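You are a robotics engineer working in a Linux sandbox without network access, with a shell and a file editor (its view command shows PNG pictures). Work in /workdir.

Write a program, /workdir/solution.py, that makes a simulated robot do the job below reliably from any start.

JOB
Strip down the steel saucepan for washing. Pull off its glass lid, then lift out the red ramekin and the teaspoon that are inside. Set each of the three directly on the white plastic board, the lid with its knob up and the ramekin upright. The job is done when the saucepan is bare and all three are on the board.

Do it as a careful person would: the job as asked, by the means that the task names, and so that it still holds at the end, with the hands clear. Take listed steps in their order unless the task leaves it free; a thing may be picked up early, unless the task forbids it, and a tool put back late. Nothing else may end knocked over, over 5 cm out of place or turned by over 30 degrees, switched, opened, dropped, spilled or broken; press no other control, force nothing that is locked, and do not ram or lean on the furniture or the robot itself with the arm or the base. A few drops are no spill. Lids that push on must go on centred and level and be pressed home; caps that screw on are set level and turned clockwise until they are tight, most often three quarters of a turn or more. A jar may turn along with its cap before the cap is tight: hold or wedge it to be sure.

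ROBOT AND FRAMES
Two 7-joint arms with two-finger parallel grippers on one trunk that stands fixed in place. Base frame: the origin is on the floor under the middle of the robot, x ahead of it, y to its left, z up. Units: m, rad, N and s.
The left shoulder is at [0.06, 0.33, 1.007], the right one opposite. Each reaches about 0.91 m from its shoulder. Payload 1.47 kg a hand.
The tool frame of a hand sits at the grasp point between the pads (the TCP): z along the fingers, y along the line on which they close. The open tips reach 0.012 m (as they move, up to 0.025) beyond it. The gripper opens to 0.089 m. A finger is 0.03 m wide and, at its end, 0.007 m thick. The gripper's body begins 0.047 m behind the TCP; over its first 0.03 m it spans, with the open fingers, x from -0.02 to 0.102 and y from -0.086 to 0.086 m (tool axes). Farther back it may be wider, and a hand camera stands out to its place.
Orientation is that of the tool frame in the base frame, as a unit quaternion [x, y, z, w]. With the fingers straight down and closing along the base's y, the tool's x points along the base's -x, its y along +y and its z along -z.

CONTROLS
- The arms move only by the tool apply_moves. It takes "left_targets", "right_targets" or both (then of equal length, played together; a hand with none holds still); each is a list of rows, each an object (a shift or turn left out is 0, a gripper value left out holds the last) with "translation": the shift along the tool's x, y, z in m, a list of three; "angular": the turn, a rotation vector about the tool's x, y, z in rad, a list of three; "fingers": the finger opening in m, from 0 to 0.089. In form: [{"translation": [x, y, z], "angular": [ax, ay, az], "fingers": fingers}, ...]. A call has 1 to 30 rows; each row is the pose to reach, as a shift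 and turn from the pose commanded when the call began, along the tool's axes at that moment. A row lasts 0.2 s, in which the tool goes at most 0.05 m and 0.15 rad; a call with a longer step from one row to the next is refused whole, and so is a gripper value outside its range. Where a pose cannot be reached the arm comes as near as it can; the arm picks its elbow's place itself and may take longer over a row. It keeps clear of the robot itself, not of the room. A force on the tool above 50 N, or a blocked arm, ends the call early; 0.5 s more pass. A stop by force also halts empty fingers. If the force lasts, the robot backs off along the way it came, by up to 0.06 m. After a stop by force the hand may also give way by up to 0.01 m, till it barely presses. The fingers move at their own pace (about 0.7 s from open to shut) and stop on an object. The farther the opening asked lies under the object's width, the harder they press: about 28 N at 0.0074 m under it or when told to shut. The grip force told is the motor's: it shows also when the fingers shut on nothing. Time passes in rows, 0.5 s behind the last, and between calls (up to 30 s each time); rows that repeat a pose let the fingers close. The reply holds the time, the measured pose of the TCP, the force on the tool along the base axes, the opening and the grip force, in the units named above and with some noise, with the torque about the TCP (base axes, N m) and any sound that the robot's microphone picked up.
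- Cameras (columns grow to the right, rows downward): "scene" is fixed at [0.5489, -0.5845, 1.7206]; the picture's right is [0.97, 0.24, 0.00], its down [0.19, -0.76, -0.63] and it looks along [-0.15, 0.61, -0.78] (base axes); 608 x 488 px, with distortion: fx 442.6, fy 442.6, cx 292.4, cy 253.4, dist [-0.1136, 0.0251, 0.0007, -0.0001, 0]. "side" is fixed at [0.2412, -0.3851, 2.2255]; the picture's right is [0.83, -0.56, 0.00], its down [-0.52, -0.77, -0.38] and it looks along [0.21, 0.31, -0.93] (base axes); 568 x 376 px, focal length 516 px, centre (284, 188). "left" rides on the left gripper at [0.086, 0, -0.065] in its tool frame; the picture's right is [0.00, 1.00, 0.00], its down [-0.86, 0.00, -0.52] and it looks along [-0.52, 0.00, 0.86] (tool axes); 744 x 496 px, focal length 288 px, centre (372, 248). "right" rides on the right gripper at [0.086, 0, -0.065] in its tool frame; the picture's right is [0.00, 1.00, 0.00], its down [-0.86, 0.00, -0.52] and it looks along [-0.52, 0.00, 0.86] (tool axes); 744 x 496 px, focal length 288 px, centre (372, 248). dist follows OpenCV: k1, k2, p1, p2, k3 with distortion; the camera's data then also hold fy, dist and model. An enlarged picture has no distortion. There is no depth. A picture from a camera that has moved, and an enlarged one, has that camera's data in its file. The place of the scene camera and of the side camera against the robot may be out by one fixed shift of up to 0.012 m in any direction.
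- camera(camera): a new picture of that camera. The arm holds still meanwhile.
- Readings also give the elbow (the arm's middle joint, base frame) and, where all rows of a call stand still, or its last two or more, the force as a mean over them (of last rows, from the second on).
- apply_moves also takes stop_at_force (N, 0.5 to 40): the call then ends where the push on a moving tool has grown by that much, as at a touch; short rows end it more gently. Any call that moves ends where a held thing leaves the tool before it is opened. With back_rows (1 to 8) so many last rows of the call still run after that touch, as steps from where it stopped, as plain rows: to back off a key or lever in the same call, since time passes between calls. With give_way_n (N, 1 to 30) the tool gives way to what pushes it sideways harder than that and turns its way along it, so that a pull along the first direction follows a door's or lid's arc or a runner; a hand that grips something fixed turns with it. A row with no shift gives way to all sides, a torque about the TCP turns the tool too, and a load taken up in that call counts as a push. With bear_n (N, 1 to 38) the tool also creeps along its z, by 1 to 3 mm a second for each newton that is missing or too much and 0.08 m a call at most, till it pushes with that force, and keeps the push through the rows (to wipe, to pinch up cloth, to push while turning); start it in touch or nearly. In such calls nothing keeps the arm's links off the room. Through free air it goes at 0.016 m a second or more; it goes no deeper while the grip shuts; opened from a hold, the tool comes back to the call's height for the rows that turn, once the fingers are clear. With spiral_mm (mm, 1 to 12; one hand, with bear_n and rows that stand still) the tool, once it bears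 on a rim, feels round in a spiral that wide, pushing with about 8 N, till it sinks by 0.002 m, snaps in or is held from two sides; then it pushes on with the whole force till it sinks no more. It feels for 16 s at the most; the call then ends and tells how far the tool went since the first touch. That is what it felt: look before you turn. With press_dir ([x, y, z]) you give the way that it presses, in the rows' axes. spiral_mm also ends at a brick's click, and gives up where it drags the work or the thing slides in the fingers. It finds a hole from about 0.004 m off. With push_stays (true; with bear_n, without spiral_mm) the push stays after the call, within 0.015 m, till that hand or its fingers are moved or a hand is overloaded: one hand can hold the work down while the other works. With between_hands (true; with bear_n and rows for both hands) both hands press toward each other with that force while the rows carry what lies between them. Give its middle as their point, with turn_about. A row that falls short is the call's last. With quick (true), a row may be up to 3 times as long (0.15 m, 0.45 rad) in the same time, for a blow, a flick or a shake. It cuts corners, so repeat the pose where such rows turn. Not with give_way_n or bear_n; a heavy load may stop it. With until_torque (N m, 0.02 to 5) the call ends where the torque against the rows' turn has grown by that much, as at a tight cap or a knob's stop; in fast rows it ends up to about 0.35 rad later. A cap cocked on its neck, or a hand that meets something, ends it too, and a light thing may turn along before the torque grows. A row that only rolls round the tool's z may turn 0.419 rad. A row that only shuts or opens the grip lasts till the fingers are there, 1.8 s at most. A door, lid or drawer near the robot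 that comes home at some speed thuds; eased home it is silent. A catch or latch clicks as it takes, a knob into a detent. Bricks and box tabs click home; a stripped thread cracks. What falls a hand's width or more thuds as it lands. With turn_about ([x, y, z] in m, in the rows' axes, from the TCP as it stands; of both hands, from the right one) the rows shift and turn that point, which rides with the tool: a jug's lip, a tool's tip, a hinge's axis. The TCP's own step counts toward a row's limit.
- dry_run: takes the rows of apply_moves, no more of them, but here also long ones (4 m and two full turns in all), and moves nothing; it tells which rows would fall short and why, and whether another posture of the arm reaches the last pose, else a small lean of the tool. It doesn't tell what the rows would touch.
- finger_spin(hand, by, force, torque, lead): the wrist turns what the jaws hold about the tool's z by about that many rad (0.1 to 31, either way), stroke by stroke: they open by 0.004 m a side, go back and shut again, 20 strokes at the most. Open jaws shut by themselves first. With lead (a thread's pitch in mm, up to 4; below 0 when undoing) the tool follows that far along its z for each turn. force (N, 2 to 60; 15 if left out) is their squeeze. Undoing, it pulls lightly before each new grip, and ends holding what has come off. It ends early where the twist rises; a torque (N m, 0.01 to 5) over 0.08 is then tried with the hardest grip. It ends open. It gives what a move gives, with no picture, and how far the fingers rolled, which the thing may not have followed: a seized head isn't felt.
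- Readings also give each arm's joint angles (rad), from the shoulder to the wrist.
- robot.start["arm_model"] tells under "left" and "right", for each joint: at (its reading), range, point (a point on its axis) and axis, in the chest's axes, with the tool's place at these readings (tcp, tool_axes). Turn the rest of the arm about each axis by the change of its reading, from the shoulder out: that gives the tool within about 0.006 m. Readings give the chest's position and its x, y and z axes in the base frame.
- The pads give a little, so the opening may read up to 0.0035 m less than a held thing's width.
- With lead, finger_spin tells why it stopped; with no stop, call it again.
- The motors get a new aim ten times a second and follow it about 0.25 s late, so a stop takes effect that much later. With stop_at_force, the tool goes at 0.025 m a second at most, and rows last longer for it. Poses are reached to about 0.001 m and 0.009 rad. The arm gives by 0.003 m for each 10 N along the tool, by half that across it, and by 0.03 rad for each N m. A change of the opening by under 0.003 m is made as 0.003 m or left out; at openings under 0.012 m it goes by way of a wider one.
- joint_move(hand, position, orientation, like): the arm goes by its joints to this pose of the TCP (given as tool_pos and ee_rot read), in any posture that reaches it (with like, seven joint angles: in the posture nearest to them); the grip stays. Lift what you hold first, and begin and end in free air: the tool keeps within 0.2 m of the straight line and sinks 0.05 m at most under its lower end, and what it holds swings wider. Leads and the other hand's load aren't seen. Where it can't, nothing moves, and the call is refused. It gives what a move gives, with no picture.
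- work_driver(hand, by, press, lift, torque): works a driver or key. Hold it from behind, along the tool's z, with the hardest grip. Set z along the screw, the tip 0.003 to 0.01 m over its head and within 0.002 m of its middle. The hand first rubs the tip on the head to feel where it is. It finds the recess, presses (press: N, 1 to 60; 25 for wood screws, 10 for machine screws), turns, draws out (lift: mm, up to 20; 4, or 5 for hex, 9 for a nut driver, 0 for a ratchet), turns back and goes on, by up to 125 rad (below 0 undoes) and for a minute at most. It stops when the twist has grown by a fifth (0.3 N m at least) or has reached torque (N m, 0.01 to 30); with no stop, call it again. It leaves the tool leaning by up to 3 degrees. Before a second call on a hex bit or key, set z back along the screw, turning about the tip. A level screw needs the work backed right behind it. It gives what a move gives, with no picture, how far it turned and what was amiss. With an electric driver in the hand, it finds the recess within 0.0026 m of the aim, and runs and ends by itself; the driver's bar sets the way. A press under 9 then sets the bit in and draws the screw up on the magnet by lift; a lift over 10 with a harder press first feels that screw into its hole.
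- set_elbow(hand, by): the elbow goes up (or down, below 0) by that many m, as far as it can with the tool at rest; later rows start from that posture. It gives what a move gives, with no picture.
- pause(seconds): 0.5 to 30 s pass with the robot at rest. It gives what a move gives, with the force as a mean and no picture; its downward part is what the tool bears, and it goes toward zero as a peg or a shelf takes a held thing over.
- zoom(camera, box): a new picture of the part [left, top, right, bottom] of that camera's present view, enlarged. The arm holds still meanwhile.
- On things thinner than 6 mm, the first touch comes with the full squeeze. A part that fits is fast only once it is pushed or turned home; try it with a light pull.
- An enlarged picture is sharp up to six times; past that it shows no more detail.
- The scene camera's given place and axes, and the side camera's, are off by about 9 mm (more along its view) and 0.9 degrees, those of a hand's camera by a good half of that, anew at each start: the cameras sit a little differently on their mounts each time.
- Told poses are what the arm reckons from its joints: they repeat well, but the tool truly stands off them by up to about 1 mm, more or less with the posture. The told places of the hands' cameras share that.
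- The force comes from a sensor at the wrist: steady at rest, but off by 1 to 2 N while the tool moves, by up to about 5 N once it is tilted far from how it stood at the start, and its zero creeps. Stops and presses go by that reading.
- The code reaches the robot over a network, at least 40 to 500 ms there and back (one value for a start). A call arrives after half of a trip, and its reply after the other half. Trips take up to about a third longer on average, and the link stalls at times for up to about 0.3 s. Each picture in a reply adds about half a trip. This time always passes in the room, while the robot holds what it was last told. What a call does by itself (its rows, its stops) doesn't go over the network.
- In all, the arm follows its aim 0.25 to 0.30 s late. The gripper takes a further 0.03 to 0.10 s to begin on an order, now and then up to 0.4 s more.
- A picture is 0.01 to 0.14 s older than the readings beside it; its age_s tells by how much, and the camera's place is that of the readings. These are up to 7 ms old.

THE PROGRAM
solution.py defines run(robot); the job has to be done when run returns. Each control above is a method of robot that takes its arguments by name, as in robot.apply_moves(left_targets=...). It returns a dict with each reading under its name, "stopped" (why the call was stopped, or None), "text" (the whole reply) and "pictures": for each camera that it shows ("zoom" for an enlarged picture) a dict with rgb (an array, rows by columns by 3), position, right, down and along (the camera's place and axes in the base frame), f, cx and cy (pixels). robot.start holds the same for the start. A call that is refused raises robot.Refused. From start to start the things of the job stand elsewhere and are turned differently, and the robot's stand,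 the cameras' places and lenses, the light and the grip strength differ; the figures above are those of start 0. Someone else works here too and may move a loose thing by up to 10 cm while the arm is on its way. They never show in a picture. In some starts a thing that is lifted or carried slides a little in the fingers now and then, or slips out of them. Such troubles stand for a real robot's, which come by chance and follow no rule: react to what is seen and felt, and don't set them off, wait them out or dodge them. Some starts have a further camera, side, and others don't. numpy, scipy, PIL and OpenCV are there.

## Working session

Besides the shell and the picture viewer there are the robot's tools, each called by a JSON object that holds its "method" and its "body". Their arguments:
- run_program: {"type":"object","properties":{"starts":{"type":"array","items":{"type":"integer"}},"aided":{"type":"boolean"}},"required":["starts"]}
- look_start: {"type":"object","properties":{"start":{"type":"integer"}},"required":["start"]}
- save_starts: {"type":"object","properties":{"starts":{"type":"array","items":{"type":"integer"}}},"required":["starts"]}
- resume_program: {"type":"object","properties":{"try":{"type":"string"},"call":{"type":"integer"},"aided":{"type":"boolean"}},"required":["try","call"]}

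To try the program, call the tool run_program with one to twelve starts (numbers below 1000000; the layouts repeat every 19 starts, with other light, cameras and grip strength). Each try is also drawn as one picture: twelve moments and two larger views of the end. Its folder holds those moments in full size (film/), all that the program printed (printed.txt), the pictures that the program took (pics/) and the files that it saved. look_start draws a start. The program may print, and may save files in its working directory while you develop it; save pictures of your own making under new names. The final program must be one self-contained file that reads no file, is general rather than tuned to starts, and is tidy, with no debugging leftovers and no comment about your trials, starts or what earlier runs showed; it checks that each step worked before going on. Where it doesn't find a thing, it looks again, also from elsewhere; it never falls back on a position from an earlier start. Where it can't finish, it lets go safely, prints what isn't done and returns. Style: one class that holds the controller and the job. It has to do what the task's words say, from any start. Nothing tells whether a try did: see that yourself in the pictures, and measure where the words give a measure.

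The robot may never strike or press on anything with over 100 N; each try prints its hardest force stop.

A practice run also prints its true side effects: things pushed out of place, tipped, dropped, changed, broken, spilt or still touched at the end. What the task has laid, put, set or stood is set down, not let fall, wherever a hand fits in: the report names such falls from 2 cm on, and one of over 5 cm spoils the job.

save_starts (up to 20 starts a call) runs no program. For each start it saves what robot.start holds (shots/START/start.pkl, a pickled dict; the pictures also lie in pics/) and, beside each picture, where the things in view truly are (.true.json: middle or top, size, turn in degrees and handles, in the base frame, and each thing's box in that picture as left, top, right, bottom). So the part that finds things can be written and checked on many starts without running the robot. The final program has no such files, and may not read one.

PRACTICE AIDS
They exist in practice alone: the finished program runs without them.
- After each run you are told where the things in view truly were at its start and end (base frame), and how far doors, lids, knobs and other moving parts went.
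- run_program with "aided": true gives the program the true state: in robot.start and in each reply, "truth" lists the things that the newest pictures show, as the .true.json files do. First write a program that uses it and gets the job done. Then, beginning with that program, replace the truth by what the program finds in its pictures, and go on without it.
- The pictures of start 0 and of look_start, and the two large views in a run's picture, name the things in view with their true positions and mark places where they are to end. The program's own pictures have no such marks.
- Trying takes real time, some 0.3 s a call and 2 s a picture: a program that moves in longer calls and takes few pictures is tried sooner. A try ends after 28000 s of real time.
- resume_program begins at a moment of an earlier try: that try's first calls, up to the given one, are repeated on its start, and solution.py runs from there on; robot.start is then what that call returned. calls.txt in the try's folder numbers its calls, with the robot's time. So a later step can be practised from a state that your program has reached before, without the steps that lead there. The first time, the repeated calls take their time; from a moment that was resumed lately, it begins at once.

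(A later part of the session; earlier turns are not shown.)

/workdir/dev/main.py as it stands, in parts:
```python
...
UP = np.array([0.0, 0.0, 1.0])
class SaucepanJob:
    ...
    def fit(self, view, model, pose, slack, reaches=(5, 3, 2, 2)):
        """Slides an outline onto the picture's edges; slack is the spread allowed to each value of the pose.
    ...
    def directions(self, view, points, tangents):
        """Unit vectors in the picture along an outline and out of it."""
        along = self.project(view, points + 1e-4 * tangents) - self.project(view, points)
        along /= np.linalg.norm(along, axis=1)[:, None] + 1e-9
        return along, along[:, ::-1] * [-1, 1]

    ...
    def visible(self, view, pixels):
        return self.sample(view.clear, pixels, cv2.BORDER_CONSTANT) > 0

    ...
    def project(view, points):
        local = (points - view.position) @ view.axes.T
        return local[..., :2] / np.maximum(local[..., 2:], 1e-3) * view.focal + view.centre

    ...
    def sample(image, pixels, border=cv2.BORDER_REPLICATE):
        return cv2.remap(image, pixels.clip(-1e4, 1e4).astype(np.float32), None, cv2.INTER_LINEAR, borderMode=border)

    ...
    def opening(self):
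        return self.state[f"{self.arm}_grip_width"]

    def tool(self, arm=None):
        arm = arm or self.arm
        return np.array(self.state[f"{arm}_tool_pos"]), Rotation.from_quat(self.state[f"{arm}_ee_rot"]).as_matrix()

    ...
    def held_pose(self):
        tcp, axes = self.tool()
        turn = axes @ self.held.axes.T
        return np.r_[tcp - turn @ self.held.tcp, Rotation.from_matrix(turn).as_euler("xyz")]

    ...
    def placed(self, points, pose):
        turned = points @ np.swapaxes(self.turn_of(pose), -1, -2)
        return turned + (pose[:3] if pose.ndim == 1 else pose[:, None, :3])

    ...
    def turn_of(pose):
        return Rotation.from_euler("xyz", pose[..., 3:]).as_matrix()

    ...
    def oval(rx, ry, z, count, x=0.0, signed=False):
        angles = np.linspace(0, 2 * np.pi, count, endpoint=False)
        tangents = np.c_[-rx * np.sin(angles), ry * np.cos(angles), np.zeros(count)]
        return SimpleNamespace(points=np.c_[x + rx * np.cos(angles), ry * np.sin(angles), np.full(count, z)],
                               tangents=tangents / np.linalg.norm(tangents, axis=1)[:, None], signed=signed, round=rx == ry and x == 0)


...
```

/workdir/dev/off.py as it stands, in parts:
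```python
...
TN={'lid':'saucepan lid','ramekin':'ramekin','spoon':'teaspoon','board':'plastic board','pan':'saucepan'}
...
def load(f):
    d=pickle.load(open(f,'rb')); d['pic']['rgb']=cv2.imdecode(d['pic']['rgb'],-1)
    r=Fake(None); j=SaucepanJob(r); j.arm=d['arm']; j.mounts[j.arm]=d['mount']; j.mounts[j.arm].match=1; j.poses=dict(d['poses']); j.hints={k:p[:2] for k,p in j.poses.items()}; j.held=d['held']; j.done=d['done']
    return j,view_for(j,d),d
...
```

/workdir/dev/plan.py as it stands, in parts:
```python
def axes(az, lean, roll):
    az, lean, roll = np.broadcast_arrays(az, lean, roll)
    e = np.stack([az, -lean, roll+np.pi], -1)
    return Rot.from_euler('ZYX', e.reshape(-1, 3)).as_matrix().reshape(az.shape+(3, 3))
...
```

View /tmp/s.png

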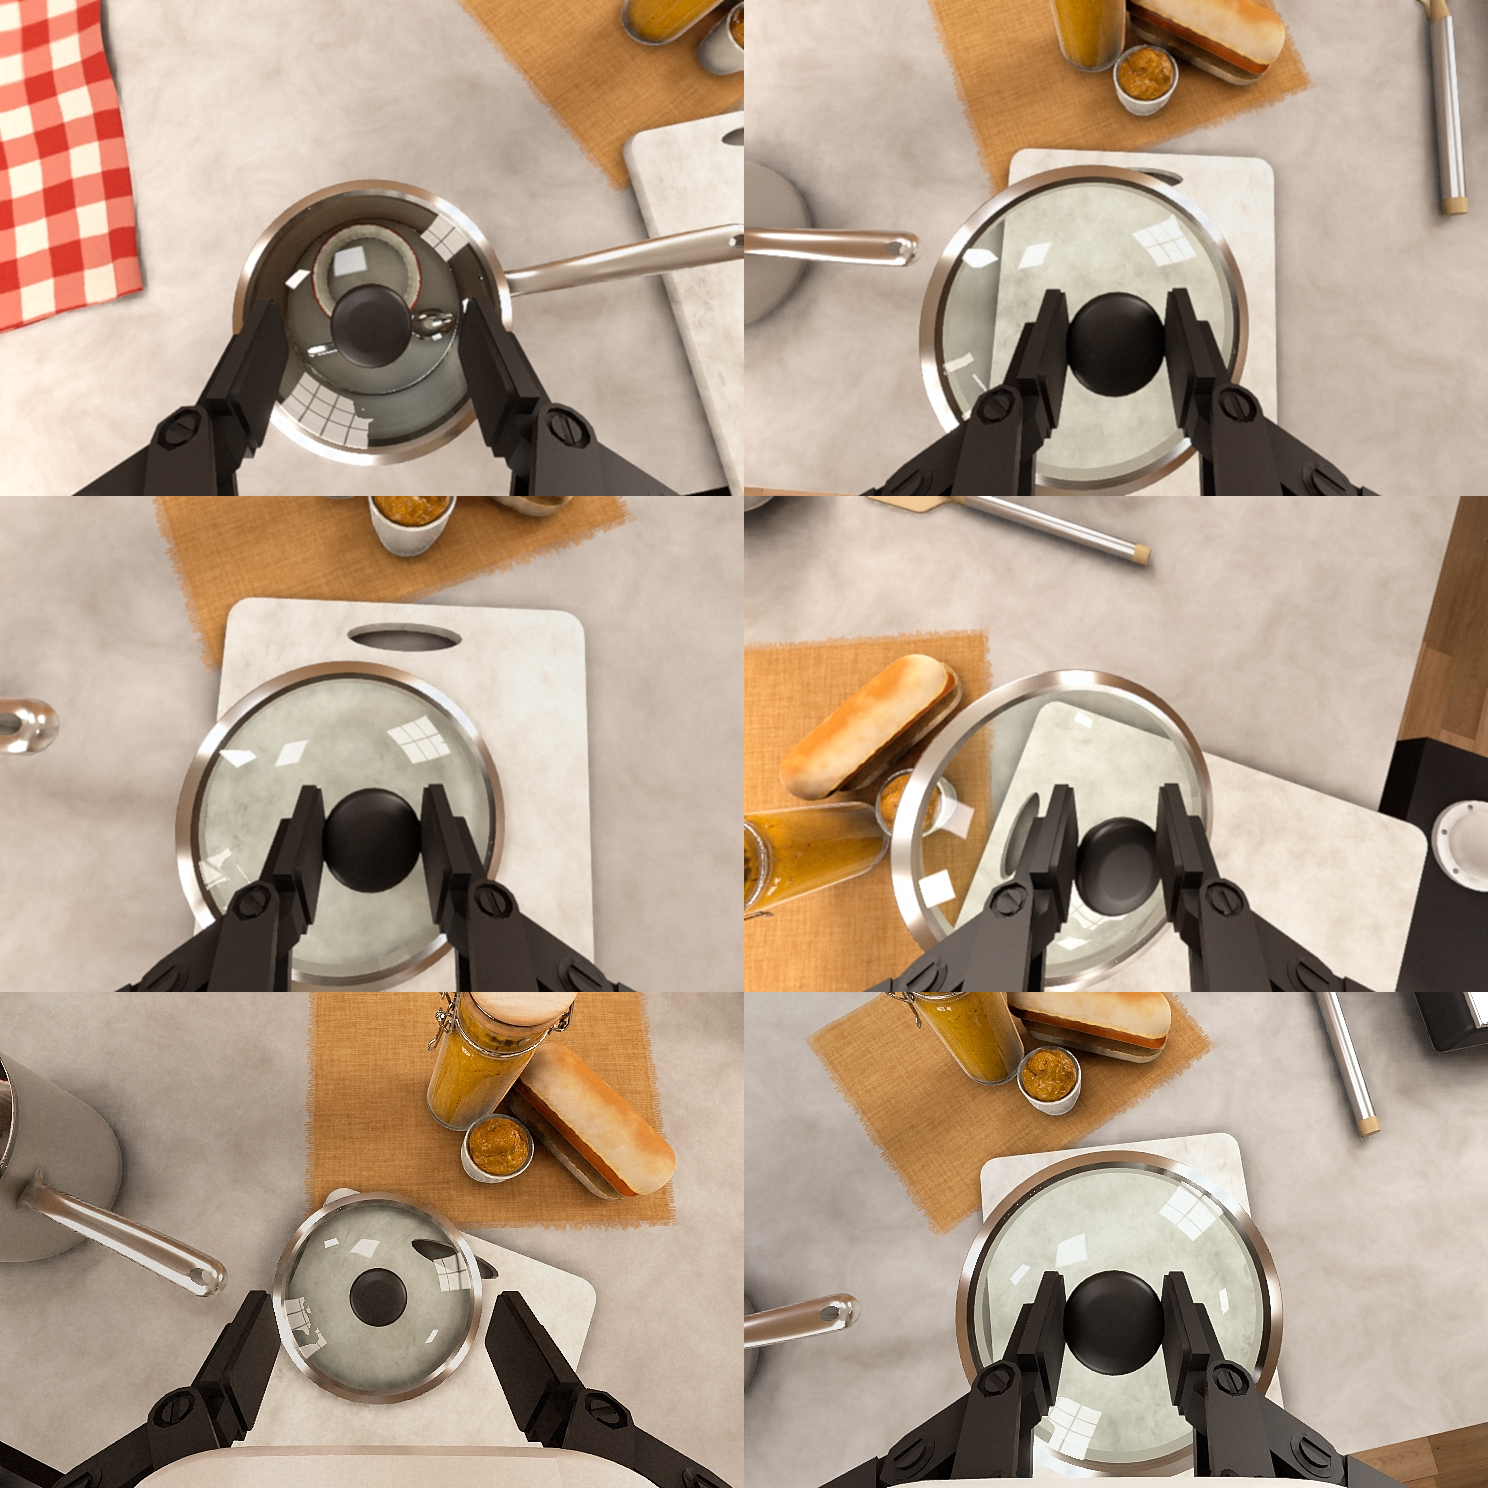

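```bash
cd /workdir && python3 - <<'E'
import sys; sys.path.insert(0,'dev')
from off import *
ims=[]
for f in ['009_start3/06_set_down_lid','009_start7/07_set_down_lid_late','009_start14/28_set_down_lid_late','009_start10/07_set_down_lid_late','009_start14/26_approach_lid_late','009_start14/30_look_lid']:
    j,v,d=load(f'runs/{f}.pkl'); t=d['truth']['saucepan lid']; print(f,t)
    p=np.array([*t['centre'][:2],t['centre'][2]-0.0292,0,0,0])
    a=np.linspace(0,2*np.pi,1400); r=np.arange(0.065,0.1,0.00025)
    P=np.dstack([r[:,None]*np.cos(a),r[:,None]*np.sin(a),np.full((len(r),len(a)),0.012)])
    im=j.sample(v.rgb,j.project(v,P+p[:3])).astype(np.uint8)[...,::-1].copy()
    for rr in (0.07,0.075,0.08,0.085,0.09): y=int((rr-0.065)/0.00025); im[y,::10]=(0,0,255)
    ims.append(im)
cv2.imwrite('/tmp/s.png',np.vstack(ims))
E
```

```text
009_start3/06_set_down_lid {'name': 'saucepan lid', 'centre': [0.532, -0.176, 1.045], 'size': [0.18, 0.18, 0.058], 'yaw': -92.0, 'tilt': 2, 'foot_top_z': [1.013, 1.078], 'handles': [[0.532, -0.176, 1.069]]}
009_start7/07_set_down_lid_late {'name': 'saucepan lid', 'centre': [0.527, -0.154, 0.977], 'size': [0.18, 0.18, 0.058], 'yaw': -88.0, 'tilt': 0, 'foot_top_z': [0.947, 1.006], 'handles': [[0.527, -0.154, 1.0]]}
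009_start14/28_set_down_lid_late {'name': 'saucepan lid', 'centre': [0.588, -0.093, 0.978], 'size': [0.18, 0.18, 0.058], 'yaw': 92.0, 'tilt': 1, 'foot_top_z': [0.947, 1.01], 'handles': [[0.588, -0.092, 1.002]]}
009_start10/07_set_down_lid_late {'name': 'saucepan lid', 'centre': [0.479, -0.164, 0.979], 'size': [0.18, 0.18, 0.058], 'yaw': -137.0, 'tilt': 0, 'foot_top_z': [0.949, 1.009], 'handles': [[0.479, -0.164, 1.002]]}
009_start14/26_approach_lid_late {'name': 'saucepan lid', 'centre': [0.593, -0.1, 0.941], 'size': [0.18, 0.18, 0.058], 'yaw': 156.0, 'tilt': 0, 'foot_top_z': [0.911, 0.971], 'handles': [[0.593, -0.1, 0.964]]}
009_start14/30_look_lid {'name': 'saucepan lid', 'centre': [0.588, -0.093, 0.941], 'size': [0.18, 0.18, 0.058], 'yaw': 92.0, 'tilt': 0, 'foot_top_z': [0.912, 0.971], 'handles': [[0.588, -0.093, 0.964]]}
```

View /tmp/s.png

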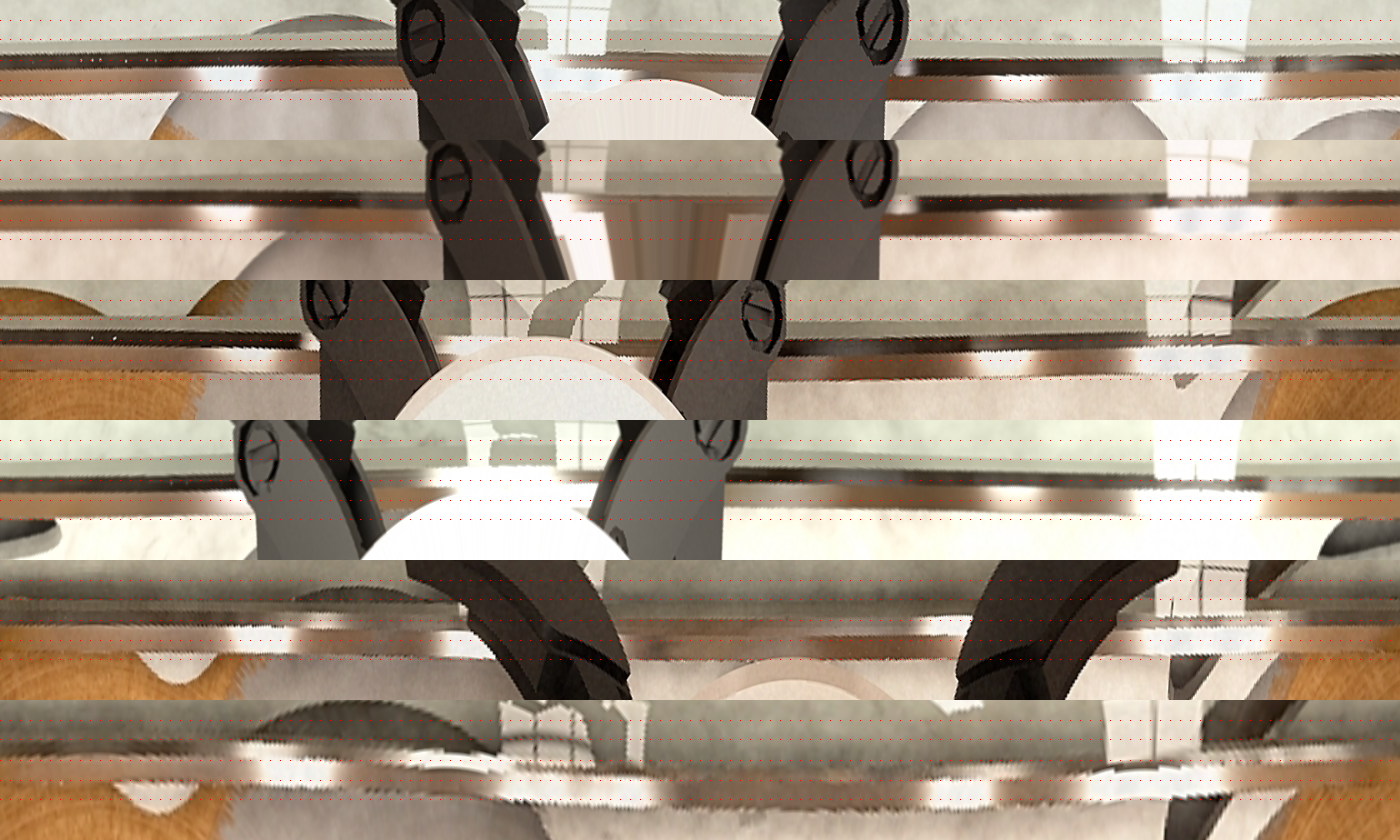

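```bash
cd /workdir && cat > /tmp/t3.py <<'E'
import sys; sys.path.insert(0,'dev')
from off import *
np.set_printoptions(precision=4)
fs=sorted(glob.glob('runs/00[89]*/*_lid*.pkl'))
rows=[]
for f in fs:
    d=pickle.load(open(f,'rb'))
    t=d['truth'].get('saucepan lid')
    if not t or 'saucepan lid' not in d['fresh'] or t['tilt']>0: continue
    j,v,d=load(f)
    p=np.array([*t['centre'][:2],t['centre'][2]-0.0292,0,0,0])
    a=np.linspace(0,2*np.pi,360,endpoint=False); r=np.arange(0.070,0.096,0.0002)
    best=None
    g=cv2.GaussianBlur(v.grey,(0,0),0.6)
    for dx in np.arange(-0.004,0.0041,0.0005):
      for dy in np.arange(-0.004,0.0041,0.0005):
        P=np.dstack([r[:,None]*np.cos(a),r[:,None]*np.sin(a),np.full((len(r),len(a)),0.012)])+p[:3]+[dx,dy,0]
        px=j.project(v,P); im=j.sample(g,px); vis=j.visible(v,px).all(0)
        gr=np.abs(np.gradient(im[:,vis],axis=0)); gr=(gr/(gr+1.5)).mean(1)
        s=(gr**4).sum()
        if best is None or s>best[0]: best=(s,gr,dx,dy)
    gr=best[1]; pk=[k for k in range(2,len(r)-2) if gr[k]==gr[max(0,k-6):k+7].max()]
    pk=sorted(sorted(pk,key=lambda k:-gr[k])[:3])
    print(f[5:],'dist %.3f'%(v.position[2]-p[2]-0.012),'z %.3f'%p[2],r[pk],np.round(gr[pk],2))
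E
python3 /tmp/t3.py | sort -k3,3 | awk 'NR%2==0'
```

```text
009_start8/07_set_down_lid_late.pkl dist 0.146 z 0.945 [0.0782 0.0822 0.0886] [0.87 0.8  0.84]
009_start10/06_set_down_lid.pkl dist 0.153 z 1.021 [0.0776 0.0814 0.0878] [0.89 0.75 0.74]
009_start11/06_set_down_lid.pkl dist 0.153 z 1.021 [0.0788 0.0824 0.089 ] [0.89 0.86 0.81]
008_start1/06_set_down_lid.pkl dist 0.154 z 1.021 [0.0782 0.0818 0.0884] [0.9  0.88 0.78]
009_start7/06_set_down_lid.pkl dist 0.156 z 1.019 [0.079  0.0826 0.089 ] [0.9  0.87 0.73]
009_start2/06_set_down_lid.pkl dist 0.158 z 1.021 [0.0784 0.082  0.0882] [0.89 0.88 0.78]
009_start15/07_set_down_lid_late.pkl dist 0.163 z 0.949 [0.078  0.0816 0.088 ] [0.87 0.84 0.83]
009_start14/39_set_down_lid.pkl dist 0.164 z 1.020 [0.0788 0.0828 0.089 ] [0.88 0.88 0.87]
009_start8/05_approach_lid_late.pkl dist 0.177 z 0.986 [0.0782 0.0822 0.0888] [0.75 0.7  0.84]
008_start1/05_approach_lid_late.pkl dist 0.186 z 0.986 [0.0782 0.0824 0.089 ] [0.69 0.72 0.8 ]
009_start12/05_approach_lid_late.pkl dist 0.187 z 0.986 [0.0784 0.0822 0.089 ] [0.62 0.74 0.8 ]
009_start10/05_approach_lid_late.pkl dist 0.188 z 0.986 [0.0782 0.0818 0.0888] [0.65 0.73 0.8 ]
009_start3/05_approach_lid_late.pkl dist 0.189 z 0.986 [0.0784 0.0824 0.089 ] [0.76 0.78 0.84]
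009_start14/26_approach_lid_late.pkl dist 0.190 z 0.912 [0.079  0.0826 0.0894] [0.68 0.83 0.7 ]
009_start14/44_approach_lid_late.pkl dist 0.190 z 0.912 [0.0784 0.0822 0.0888] [0.7  0.84 0.86]
009_start14/53_approach_lid_late.pkl dist 0.196 z 0.912 [0.0786 0.0824 0.089 ] [0.67 0.84 0.81]
009_start14/60_approach_lid_late.pkl dist 0.197 z 0.912 [0.0784 0.0822 0.0888] [0.7  0.83 0.81]
009_start14/72_approach_lid_late.pkl dist 0.197 z 0.912 [0.0786 0.0824 0.0892] [0.64 0.81 0.8 ]
009_start14/90_approach_lid_late.pkl dist 0.197 z 0.912 [0.0784 0.0822 0.0888] [0.67 0.82 0.82]
009_start8/04_approach_lid.pkl dist 0.202 z 0.986 [0.0782 0.0824 0.089 ] [0.78 0.75 0.84]
008_start1/04_approach_lid.pkl dist 0.211 z 0.986 [0.0782 0.0822 0.089 ] [0.73 0.72 0.8 ]
009_start11/04_approach_lid.pkl dist 0.212 z 0.986 [0.0784 0.0824 0.089 ] [0.74 0.73 0.83]
009_start7/04_approach_lid.pkl dist 0.213 z 0.986 [0.0784 0.0822 0.089 ] [0.73 0.71 0.81]
009_start10/04_approach_lid.pkl dist 0.215 z 0.986 [0.0782 0.0822 0.089 ] [0.74 0.74 0.81]
009_start15/04_approach_lid.pkl dist 0.222 z 0.986 [0.0784 0.082  0.0888] [0.67 0.74 0.78]
009_start9/03_look_lid.pkl dist 0.242 z 0.986 [0.0782 0.0822 0.089 ] [0.7  0.79 0.8 ]
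009_start14/31_approach_lid.pkl dist 0.249 z 0.912 [0.0786 0.0824 0.0892] [0.59 0.72 0.78]
009_start14/43_approach_lid.pkl dist 0.249 z 0.912 [0.0784 0.0822 0.089 ] [0.62 0.77 0.79]
009_start14/59_approach_lid.pkl dist 0.249 z 0.912 [0.0782 0.0822 0.089 ] [0.57 0.73 0.79]
009_start14/71_approach_lid.pkl dist 0.249 z 0.912 [0.0782 0.0822 0.0888] [0.61 0.74 0.8 ]
009_start14/03_look_lid.pkl dist 0.250 z 0.986 [0.0788 0.0824 0.0892] [0.71 0.73 0.77]
009_start14/49_approach_lid.pkl dist 0.250 z 0.912 [0.0784 0.0822 0.089 ] [0.57 0.67 0.79]
009_start14/80_approach_lid.pkl dist 0.250 z 0.912 [0.0786 0.0824 0.0892] [0.55 0.73 0.78]
009_start14/93_approach_lid.pkl dist 0.250 z 0.912 [0.0786 0.0824 0.089 ] [0.58 0.71 0.79]
009_start12/03_look_lid.pkl dist 0.251 z 0.986 [0.0784 0.082  0.0888] [0.67 0.71 0.73]
009_start7/03_look_lid.pkl dist 0.252 z 0.986 [0.0784 0.0818 0.0886] [0.72 0.73 0.78]
009_start3/03_look_lid.pkl dist 0.254 z 0.986 [0.0784 0.0822 0.089 ] [0.76 0.77 0.81]
009_start15/03_look_lid.pkl dist 0.262 z 0.986 [0.0786 0.082  0.089 ] [0.73 0.72 0.77]
009_start14/18_look_lid.pkl dist 0.335 z 0.912 [0.0782 0.082  0.089 ] [0.63 0.7  0.7 ]
009_start14/42_look_lid.pkl dist 0.335 z 0.912 [0.0782 0.082  0.089 ] [0.62 0.68 0.76]
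009_start14/51_look_lid.pkl dist 0.335 z 0.912 [0.0784 0.0818 0.0888] [0.57 0.63 0.76]
009_start14/58_look_lid.pkl dist 0.335 z 0.912 [0.0782 0.0818 0.089 ] [0.55 0.66 0.75]
009_start14/70_look_lid.pkl dist 0.335 z 0.912 [0.0784 0.0818 0.0886] [0.59 0.69 0.76]
009_start14/88_look_lid.pkl dist 0.335 z 0.912 [0.0786 0.0818 0.0888] [0.58 0.69 0.77]
009_start14/95_look_lid.pkl dist 0.335 z 0.912 [0.0784 0.0818 0.0888] [0.56 0.66 0.76]
009_start14/30_look_lid.pkl dist 0.336 z 0.912 [0.0784 0.0822 0.0892] [0.61 0.68 0.72]
```

```bash
cd /workdir && cat > /tmp/t4.py <<'E'
import sys; sys.path.insert(0,'dev')
from off import *
np.set_printoptions(precision=2)
fs=sorted(glob.glob('runs/00[89]*/*set_down_lid*.pkl'))
for f in fs:
    j,v,d=load(f); t=d['truth']['saucepan lid']
    m=j.models['lid']; 
    rim=[j.oval(r,r,0.012,72) for r in (0.089,0.0822,0.0784)]
    m.edges=rim+[j.oval(0.0203,0.0203,0.055,48,signed=True)]
    pose=j.held_pose(); tcp,axes=j.tool(); t0=time.time()
    knob=j.placed(np.array([[0,0,0.054]]),pose)[0]
    res=[]
    for a in np.radians([-24,-16,-8,0,8,16,24]):
        for b in np.radians([-12,0,12]):
            sw=Rotation.from_rotvec(a*np.cross(axes[:,1],UP)+b*axes[:,1])
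            st=np.r_[knob+sw.apply(pose[:3]-knob),(sw*Rotation.from_euler('xyz',pose[3:])).as_euler('xyz')]
            res.append(j.fit(v,m,st,[0.01,0.01,0.01,0.2,0.2,0],reaches=(10,5,3,2,2)))
    res.sort(key=lambda r:-r[1]); p,mt=res[0]
    sh=[j.fit(v,SimpleNamespace(edges=[e],channel='grey'),p,[0]*6,reaches=(2,))[1] for e in m.edges]
    c=j.placed(np.array([[0,0,0.0292]]),p)[0]
    print(f[5:-4],'match %.2f'%mt,np.array(sh),'n',sum(np.linalg.norm(r[0]-p)<0.02 for r in res),'tilt %.1f'%np.degrees(np.arccos(j.turn_of(p)[2,2])),t['tilt'],np.round((c-t['centre'])*1000),'w',j.opening(),'%.1fs'%(time.time()-t0))
E
python3 /tmp/t4.py
```

```text
008_start1/06_set_down_lid match 0.86 [0.87 0.94 0.86 1.  ] n 1 tilt 0.2 0 [ 0.  0. -1.] w 0.0404 0.2s
008_start1/07_set_down_lid_late match 0.29 [0.28 0.26 0.32 1.  ] n 1 tilt 4.9 5 [-0.  3. -2.] w 0.0404 0.2s
009_start10/06_set_down_lid match 0.83 [0.83 0.91 0.89 1.  ] n 1 tilt 0.6 0 [ 1.  1. -2.] w 0.0408 0.2s
009_start10/07_set_down_lid_late match 0.83 [0.83 0.9  0.86 1.  ] n 1 tilt 0.7 0 [ 1.  0. -1.] w 0.0408 0.2s
009_start11/06_set_down_lid match 0.85 [0.85 0.91 0.9  1.  ] n 1 tilt 0.3 0 [-0.  0. -0.] w 0.0409 0.2s
009_start11/07_set_down_lid_late match 0.88 [0.89 0.94 0.88 1.  ] n 1 tilt 0.0 0 [-0.  0. -0.] w 0.0409 0.2s
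009_start12/06_set_down_lid match 0.87 [0.88 0.87 0.91 1.  ] n 1 tilt 0.7 1 [-1. -1. -1.] w 0.0403 0.2s
009_start12/07_set_down_lid_late match 0.83 [0.83 0.86 0.9  0.99] n 1 tilt 0.7 0 [-0. -0. -1.] w 0.0403 0.2s
009_start14/06_set_down_lid match 0.54 [0.56 0.63 0.67 0.55] n 1 tilt 8.7 12 [ 1. -0.  6.] w 0.0398 0.2s
009_start14/07_set_down_lid_late match 0.77 [0.74 0.9  0.77 0.51] n 1 tilt 10.2 11 [ 1. -1.  2.] w 0.0398 0.2s
009_start14/09_set_down_lid match 0.48 [0.47 0.67 0.55 0.53] n 1 tilt 9.6 13 [-1. -1.  6.] w 0.0398 0.2s
009_start14/10_set_down_lid_late match 0.69 [0.76 0.77 0.74 0.53] n 1 tilt 11.8 13 [-1.  0.  2.] w 0.0398 0.2s
009_start14/12_set_down_lid match 0.28 [0.36 0.25 0.28 0.48] n 1 tilt 11.2 19 [ 1. -2.  9.] w 0.0374 0.2s
009_start14/13_set_down_lid_late match 0.27 [0.41 0.29 0.29 0.51] n 1 tilt 22.4 20 [ 2.  1. 12.] w 0.0374 0.2s
009_start14/15_set_down_lid match 0.22 [0.24 0.36 0.34 0.2 ] n 1 tilt 23.2 26 [ -2. -10.   9.] w 0.0335 0.2s
009_start14/21_set_down_lid match 0.23 [0.39 0.36 0.36 0.23] n 1 tilt 14.7 1 [-12.   8.  -1.] w 0.041 0.2s
009_start14/22_set_down_lid_late match 0.26 [0.29 0.32 0.31 0.22] n 1 tilt 19.1 4 [-3.  9.  0.] w 0.041 0.2s
009_start14/27_set_down_lid match 0.49 [0.5  0.66 0.73 0.72] n 1 tilt 3.4 1 [-1. -0. -5.] w 0.0406 0.2s
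009_start14/28_set_down_lid_late match 0.39 [0.53 0.52 0.42 1.  ] n 1 tilt 5.0 1 [-2.  2. -1.] w 0.0406 0.2s
009_start14/37_set_down_lid match 0.86 [0.86 0.99 0.87 1.  ] n 1 tilt 0.4 0 [-0. -0.  0.] w 0.041 0.2s
009_start14/39_set_down_lid match 0.92 [0.96 0.95 0.92 1.  ] n 1 tilt 0.3 0 [-1. -0.  1.] w 0.041 0.2s
009_start14/40_set_down_lid_late match 0.91 [0.96 0.98 0.91 1.  ] n 1 tilt 0.2 1 [-0. -0. -0.] w 0.041 0.2s
009_start14/45_set_down_lid match 0.31 [0.32 0.52 0.45 0.59] n 1 tilt 31.2 1 [  5. -13.   3.] w 0.041 0.2s
009_start14/46_set_down_lid_late match 0.31 [0.31 0.33 0.38 0.57] n 1 tilt 19.0 1 [-1. -9. -1.] w 0.041 0.2s
009_start14/61_set_down_lid match 0.86 [0.94 0.94 0.86 1.  ] n 1 tilt 0.7 0 [-1.  1.  0.] w 0.0406 0.2s
009_start14/62_set_down_lid_late match 0.86 [0.93 0.97 0.86 1.  ] n 1 tilt 0.4 1 [-1.  0. -0.] w 0.0406 0.2s
009_start14/67_set_down_lid match 0.90 [0.91 0.94 0.9  1.  ] n 1 tilt 2.2 2 [-1. -1. -0.] w 0.0406 0.2s
009_start14/68_set_down_lid_late match 0.86 [0.92 0.95 0.86 1.  ] n 1 tilt 0.0 1 [-1. -0. -0.] w 0.0406 0.2s
009_start14/73_set_down_lid match 0.89 [0.99 0.91 0.89 1.  ] n 1 tilt 1.3 1 [ 1. -0.  1.] w 0.0406 0.2s
009_start14/74_set_down_lid_late match 0.92 [0.96 0.93 0.92 1.  ] n 1 tilt 0.8 1 [ 0. -0.  0.] w 0.0406 0.2s
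009_start14/76_set_down_lid match 0.89 [0.97 0.97 0.89 1.  ] n 1 tilt 1.1 1 [ 1. -1.  1.] w 0.0406 0.2s
009_start14/77_set_down_lid_late match 0.93 [0.99 0.98 0.93 1.  ] n 1 tilt 0.6 1 [-0. -0. -0.] w 0.0406 0.2s
009_start14/85_set_down_lid match 0.89 [0.96 0.9  0.89 1.  ] n 1 tilt 0.6 0 [ 1. -1.  1.] w 0.041 0.2s
009_start14/86_set_down_lid_late match 0.93 [0.98 0.94 0.98 1.  ] n 1 tilt 0.1 1 [-0.  0.  0.] w 0.041 0.2s
009_start15/06_set_down_lid match 0.77 [0.77 0.97 0.89 1.  ] n 1 tilt 0.8 1 [-0.  0. -1.] w 0.0409 0.2s
009_start15/07_set_down_lid_late match 0.88 [0.96 0.95 0.88 1.  ] n 1 tilt 0.5 0 [ 0.  1. -1.] w 0.0409 0.2s
009_start2/06_set_down_lid match 0.86 [0.87 0.98 0.87 1.  ] n 1 tilt 0.2 0 [-1.  1. -1.] w 0.0408 0.2s
009_start2/07_set_down_lid_late match 0.87 [0.91 0.98 0.87 1.  ] n 1 tilt 0.1 0 [-1. -0. -2.] w 0.0408 0.2s
009_start3/06_set_down_lid match 0.89 [0.92 0.97 0.89 1.  ] n 1 tilt 1.6 2 [-0.  0.  0.] w 0.0405 0.2s
009_start3/07_set_down_lid_late match 0.88 [0.96 0.92 0.88 1.  ] n 1 tilt 1.6 2 [ 0.  1. -1.] w 0.0405 0.2s
009_start7/06_set_down_lid match 0.82 [0.82 0.95 0.89 1.  ] n 1 tilt 0.4 0 [-0. -1.  1.] w 0.0405 0.2s
009_start7/07_set_down_lid_late match 0.87 [0.87 0.94 0.91 1.  ] n 1 tilt 0.5 0 [-0. -0. -1.] w 0.0405 0.2s
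009_start8/06_set_down_lid match 0.88 [0.9  0.88 0.89 1.  ] n 1 tilt 0.2 0 [-0.  0. -0.] w 0.0403 0.2s
009_start8/07_set_down_lid_late match 0.81 [0.92 0.81 0.88 1.  ] n 1 tilt 0.2 0 [-1. -0. -1.] w 0.0403 0.2s
009_start9/06_set_down_lid match 0.90 [0.9  0.96 0.98 1.  ] n 1 tilt 1.2 1 [-1. -2. -2.] w 0.0408 0.2s
009_start9/07_set_down_lid_late match 0.87 [0.87 0.96 0.88 1.  ] n 1 tilt 0.2 1 [-1. -1. -2.] w 0.0408 0.2s
```

```bash
cd /workdir && cat > /tmp/t4.py <<'E'
import sys; sys.path.insert(0,'dev')
from off import *
np.set_printoptions(precision=2)
name=sys.argv[1]
fs=sorted(glob.glob(f'runs/00[89]*/*set_down_{name}*.pkl'))
def refine(self,cost,tries,spreads,scale):
    for spread in spreads:
        best=tries[cost(tries,spread).argsort()[:50]]
        noise=self.random.normal(size=(1000,*tries.shape[1:]))*(self.random.random((1000,*tries.shape[1:]))<0.7)
        tries=np.vstack([best,best.repeat(20,0)+noise*spread*scale])
    return tries[cost(tries,spread).argmin()]
def sway(self,view,model,pose):
    points,tangents=np.vstack([e.points for e in model.edges])[::2],np.vstack([e.tangents for e in model.edges])[::2]
    across=self.directions(view,self.placed(points,pose),tangents@self.turn_of(pose).T)[1]
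    normals=(across[:,0]+1j*across[:,1])**2
    gy,gx=np.gradient(cv2.GaussianBlur(getattr(view,model.channel),(0,0),0.8))
    field=((gx+1j*gy)/np.sqrt(gx*gx+gy*gy+9)*view.clear)**2
    field=np.dstack([field.real,field.imag]).astype(np.float32)
    pivot=self.tool()[0]
    def poses(ch):
        sw=Rotation.from_rotvec(ch[...,3:])
        return np.concatenate([pivot+ch[...,:3]+sw.apply(pose[:3]-pivot),(sw*Rotation.from_euler('xyz',pose[3:])).as_euler('xyz')],-1)
    def cost(ch,spread):
        s=self.sample(cv2.GaussianBlur(field,(0,0),spread*1500),self.project(view,self.placed(points,poses(ch))),cv2.BORDER_CONSTANT)
        return -(s[...,0]*normals.real+s[...,1]*normals.imag).mean(1)
    scale=np.array([1,1,1,20,20,0])
    return poses(refine(self,cost,self.random.normal(size=(4000,6))*0.006*[1,1,1,40,40,0],(0.004,0.003,0.002,0.002,0.001,0.001,0.0005,0.0005),scale))
for f in fs:
    j,v,d=load(f); t=d['truth'][TN[name]]
    m=j.models[name]; 
    if name=='lid': m.edges=[j.oval(r,r,0.012,72) for r in (0.089,0.0822,0.0784)]+[j.oval(0.0203,0.0203,0.055,48,signed=True)]
    pose=j.held_pose(); t0=time.time()
    p0=sway(j,v,m,pose)
    p,mt=j.fit(v,m,p0,[0.01,0.01,0.01,0.2,0.2,0],reaches=(3,2,2))
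    sh=[j.fit(v,SimpleNamespace(edges=[e],channel=m.channel),p,[0]*6,reaches=(2,))[1] for e in m.edges]
    c=j.placed(np.array([[0,0,t['size'][2]/2]]),p)[0]
    print(f[5:-4],'match %.2f'%mt,np.array(sh),'tilt %.1f'%np.degrees(np.arccos(j.turn_of(p)[2,2])),t['tilt'],np.round((c-t['centre'])*1000),'w',j.opening(),'%.1fs'%(time.time()-t0))
E
python3 /tmp/t4.py lid; python3 /tmp/t4.py ramekin | head -30
```

```text
008_start1/06_set_down_lid match 0.86 [0.87 0.94 0.86 1.  ] tilt 0.2 0 [ 0.  0. -1.] w 0.0404 0.2s
008_start1/07_set_down_lid_late match 0.87 [0.87 0.96 0.94 1.  ] tilt 4.9 5 [-0.  0. -2.] w 0.0404 0.2s
009_start10/06_set_down_lid match 0.83 [0.83 0.91 0.89 1.  ] tilt 0.6 0 [ 1.  1. -2.] w 0.0408 0.2s
009_start10/07_set_down_lid_late match 0.83 [0.83 0.9  0.86 1.  ] tilt 0.7 0 [ 1.  0. -2.] w 0.0408 0.2s
009_start11/06_set_down_lid match 0.85 [0.85 0.91 0.9  1.  ] tilt 0.3 0 [ 0.  0. -0.] w 0.0409 0.2s
009_start11/07_set_down_lid_late match 0.88 [0.89 0.94 0.88 1.  ] tilt 0.0 0 [-0.  0. -1.] w 0.0409 0.2s
009_start12/06_set_down_lid match 0.87 [0.88 0.87 0.91 1.  ] tilt 0.7 1 [-1. -1. -1.] w 0.0403 0.2s
009_start12/07_set_down_lid_late match 0.83 [0.83 0.86 0.9  0.99] tilt 0.7 0 [-0. -0. -1.] w 0.0403 0.2s
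009_start14/06_set_down_lid match 0.85 [0.89 0.85 0.94 1.  ] tilt 11.2 12 [-0.  0.  0.] w 0.0398 0.2s
009_start14/07_set_down_lid_late match 0.92 [0.97 0.92 0.95 1.  ] tilt 10.8 11 [ 1. -0.  0.] w 0.0398 0.2s
009_start14/09_set_down_lid match 0.88 [0.97 0.93 0.88 1.  ] tilt 12.0 13 [0. 0. 0.] w 0.0398 0.2s
009_start14/10_set_down_lid_late match 0.87 [0.96 0.87 0.89 1.  ] tilt 12.4 13 [-0.  0.  0.] w 0.0398 0.2s
009_start14/12_set_down_lid match 0.80 [0.95 0.8  0.88 0.8 ] tilt 18.8 19 [ 1. -0. -1.] w 0.0374 0.2s
009_start14/13_set_down_lid_late match 0.80 [0.94 0.78 0.88 0.8 ] tilt 19.5 20 [ 0. -0. -1.] w 0.0374 0.2s
009_start14/15_set_down_lid match 0.68 [0.97 0.72 0.85 0.7 ] tilt 26.2 26 [-0. -1.  1.] w 0.0335 0.2s
009_start14/21_set_down_lid match 0.83 [0.85 0.93 0.89 1.  ] tilt 0.6 1 [-0.  1. -1.] w 0.041 0.2s
009_start14/22_set_down_lid_late match 0.84 [0.84 0.93 0.9  1.  ] tilt 3.6 4 [-0.  1. -0.] w 0.041 0.2s
009_start14/27_set_down_lid match 0.78 [0.78 0.93 0.97 1.  ] tilt 0.2 1 [ 0. -0.  0.] w 0.0406 0.2s
009_start14/28_set_down_lid_late match 0.84 [0.86 0.92 0.86 1.  ] tilt 1.0 1 [-1.  1. -0.] w 0.0406 0.2s
009_start14/37_set_down_lid match 0.86 [0.86 0.99 0.87 1.  ] tilt 0.4 0 [-0. -0.  0.] w 0.041 0.1s
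009_start14/39_set_down_lid match 0.92 [0.96 0.95 0.92 1.  ] tilt 0.3 0 [-1. -0.  0.] w 0.041 0.1s
009_start14/40_set_down_lid_late match 0.91 [0.96 0.98 0.91 1.  ] tilt 0.2 1 [-0. -0. -1.] w 0.041 0.1s
009_start14/45_set_down_lid match 0.92 [0.93 0.98 0.92 1.  ] tilt 0.4 1 [ 0. -1.  0.] w 0.041 0.2s
009_start14/46_set_down_lid_late match 0.89 [0.98 0.98 0.89 1.  ] tilt 0.4 1 [-0. -1. -0.] w 0.041 0.2s
009_start14/61_set_down_lid match 0.86 [0.94 0.94 0.86 1.  ] tilt 0.7 0 [-1.  1.  0.] w 0.0406 0.1s
009_start14/62_set_down_lid_late match 0.86 [0.9  0.97 0.86 1.  ] tilt 0.4 1 [-1.  0. -1.] w 0.0406 0.1s
009_start14/67_set_down_lid match 0.91 [0.91 0.94 0.93 1.  ] tilt 2.2 2 [-1. -1. -0.] w 0.0406 0.1s
009_start14/68_set_down_lid_late match 0.86 [0.92 0.95 0.86 1.  ] tilt 0.0 1 [-1. -0. -0.] w 0.0406 0.1s
009_start14/73_set_down_lid match 0.89 [0.99 0.91 0.89 1.  ] tilt 1.3 1 [ 1. -0.  1.] w 0.0406 0.1s
009_start14/74_set_down_lid_late match 0.92 [0.96 0.93 0.92 1.  ] tilt 0.8 1 [ 0. -0. -0.] w 0.0406 0.1s
009_start14/76_set_down_lid match 0.89 [0.97 0.97 0.89 1.  ] tilt 1.1 1 [ 1. -1.  1.] w 0.0406 0.1s
009_start14/77_set_down_lid_late match 0.93 [0.99 0.98 0.93 1.  ] tilt 0.6 1 [-0. -0. -0.] w 0.0406 0.1s
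009_start14/85_set_down_lid match 0.89 [0.94 0.9  0.89 1.  ] tilt 0.6 0 [ 1. -1.  0.] w 0.041 0.1s
009_start14/86_set_down_lid_late match 0.93 [0.98 0.93 0.98 1.  ] tilt 0.1 1 [-0.  0.  0.] w 0.041 0.1s
009_start15/06_set_down_lid match 0.77 [0.77 0.97 0.89 1.  ] tilt 0.8 1 [-0.  0. -1.] w 0.0409 0.1s
009_start15/07_set_down_lid_late match 0.88 [0.96 0.95 0.88 1.  ] tilt 0.5 0 [ 0.  1. -2.] w 0.0409 0.1s
009_start2/06_set_down_lid match 0.87 [0.87 0.98 0.87 1.  ] tilt 0.2 0 [-1.  1. -1.] w 0.0408 0.1s
009_start2/07_set_down_lid_late match 0.87 [0.91 0.98 0.87 1.  ] tilt 0.1 0 [-1. -0. -2.] w 0.0408 0.1s
009_start3/06_set_down_lid match 0.89 [0.92 0.97 0.89 1.  ] tilt 1.6 2 [-0.  0. -0.] w 0.0405 0.1s
009_start3/07_set_down_lid_late match 0.88 [0.96 0.92 0.88 1.  ] tilt 1.6 2 [ 0.  1. -1.] w 0.0405 0.1s
009_start7/06_set_down_lid match 0.82 [0.82 0.95 0.89 1.  ] tilt 0.4 0 [-0. -1.  1.] w 0.0405 0.1s
009_start7/07_set_down_lid_late match 0.89 [0.89 0.95 0.91 1.  ] tilt 0.5 0 [-0. -0. -1.] w 0.0405 0.1s
009_start8/06_set_down_lid match 0.88 [0.89 0.88 0.89 1.  ] tilt 0.2 0 [-0.  0. -0.] w 0.0403 0.1s
009_start8/07_set_down_lid_late match 0.81 [0.92 0.81 0.88 1.  ] tilt 0.2 0 [-1. -0. -1.] w 0.0403 0.1s
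009_start9/06_set_down_lid match 0.90 [0.9  0.96 0.98 1.  ] tilt 1.2 1 [-1. -2. -2.] w 0.0408 0.1s
009_start9/07_set_down_lid_late match 0.87 [0.87 0.96 0.86 1.  ] tilt 0.1 1 [-1. -1. -2.] w 0.0408 0.2s
008_start1/12_set_down_ramekin match 0.62 [0.62] tilt 3.3 5 [ 1. -3. -1.] w 0.0084 0.1s
008_start1/13_set_down_ramekin_late match 0.66 [0.66] tilt 3.3 1 [ 2.  1. -2.] w 0.0084 0.1s
009_start10/12_set_down_ramekin match 0.69 [0.62] tilt 2.6 5 [ 2.  1. -3.] w 0.0084 0.1s
009_start10/13_set_down_ramekin_late match 0.76 [0.65] tilt 3.1 1 [ 2.  1. -2.] w 0.0084 0.1s
009_start11/12_set_down_ramekin match 0.73 [0.56] tilt 4.1 5 [ 0. -0.  1.] w 0.0083 0.1s
009_start11/13_set_down_ramekin_late match 0.80 [0.73] tilt 2.1 1 [ 0.  0. -0.] w 0.0083 0.1s
009_start12/12_set_down_ramekin match 0.84 [0.75] tilt 4.3 5 [-1. -1. -0.] w 0.0084 0.1s
009_start12/13_set_down_ramekin_late match 0.83 [0.74] tilt 2.8 3 [-1. -1. -0.] w 0.0084 0.1s
009_start15/12_set_down_ramekin match 0.89 [0.95] tilt 3.6 5 [ 1.  1. -2.] w 0.0085 0.1s
009_start15/13_set_down_ramekin_late match 0.81 [0.83] tilt 2.4 2 [ 1.  1. -1.] w 0.0085 0.1s
009_start2/12_set_down_ramekin match 0.83 [0.77] tilt 4.2 5 [0. 0. 1.] w 0.0084 0.1s
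009_start2/13_set_down_ramekin_late match 0.75 [0.79] tilt 4.0 1 [ 2.  3. -4.] w 0.0084 0.1s
009_start3/12_set_down_ramekin match 0.78 [0.68] tilt 2.2 5 [ 1.  1. -1.] w 0.0085 0.1s
009_start3/13_set_down_ramekin_late match 0.82 [0.71] tilt 2.1 1 [ 1.  1. -1.] w 0.0085 0.1s
009_start7/12_set_down_ramekin match 0.95 [0.95] tilt 9.5 10 [0. 1. 0.] w 0.008 0.1s
009_start7/13_set_down_ramekin_late match 0.94 [0.96] tilt 0.9 1 [0. 0. 0.] w 0.008 0.1s
009_start8/12_set_down_ramekin match 0.78 [0.77] tilt 3.4 6 [ 1. -0. -2.] w 0.008 0.1s
009_start8/13_set_down_ramekin_late match 0.75 [0.78] tilt 3.5 2 [ 1.  1. -2.] w 0.008 0.1s
009_start9/12_set_down_ramekin match 0.69 [0.61] tilt 3.9 5 [-1. -2. -1.] w 0.0088 0.1s
009_start9/13_set_down_ramekin_late match 0.75 [0.65] tilt 2.3 1 [-1. -2. -1.] w 0.0088 0.1s
```

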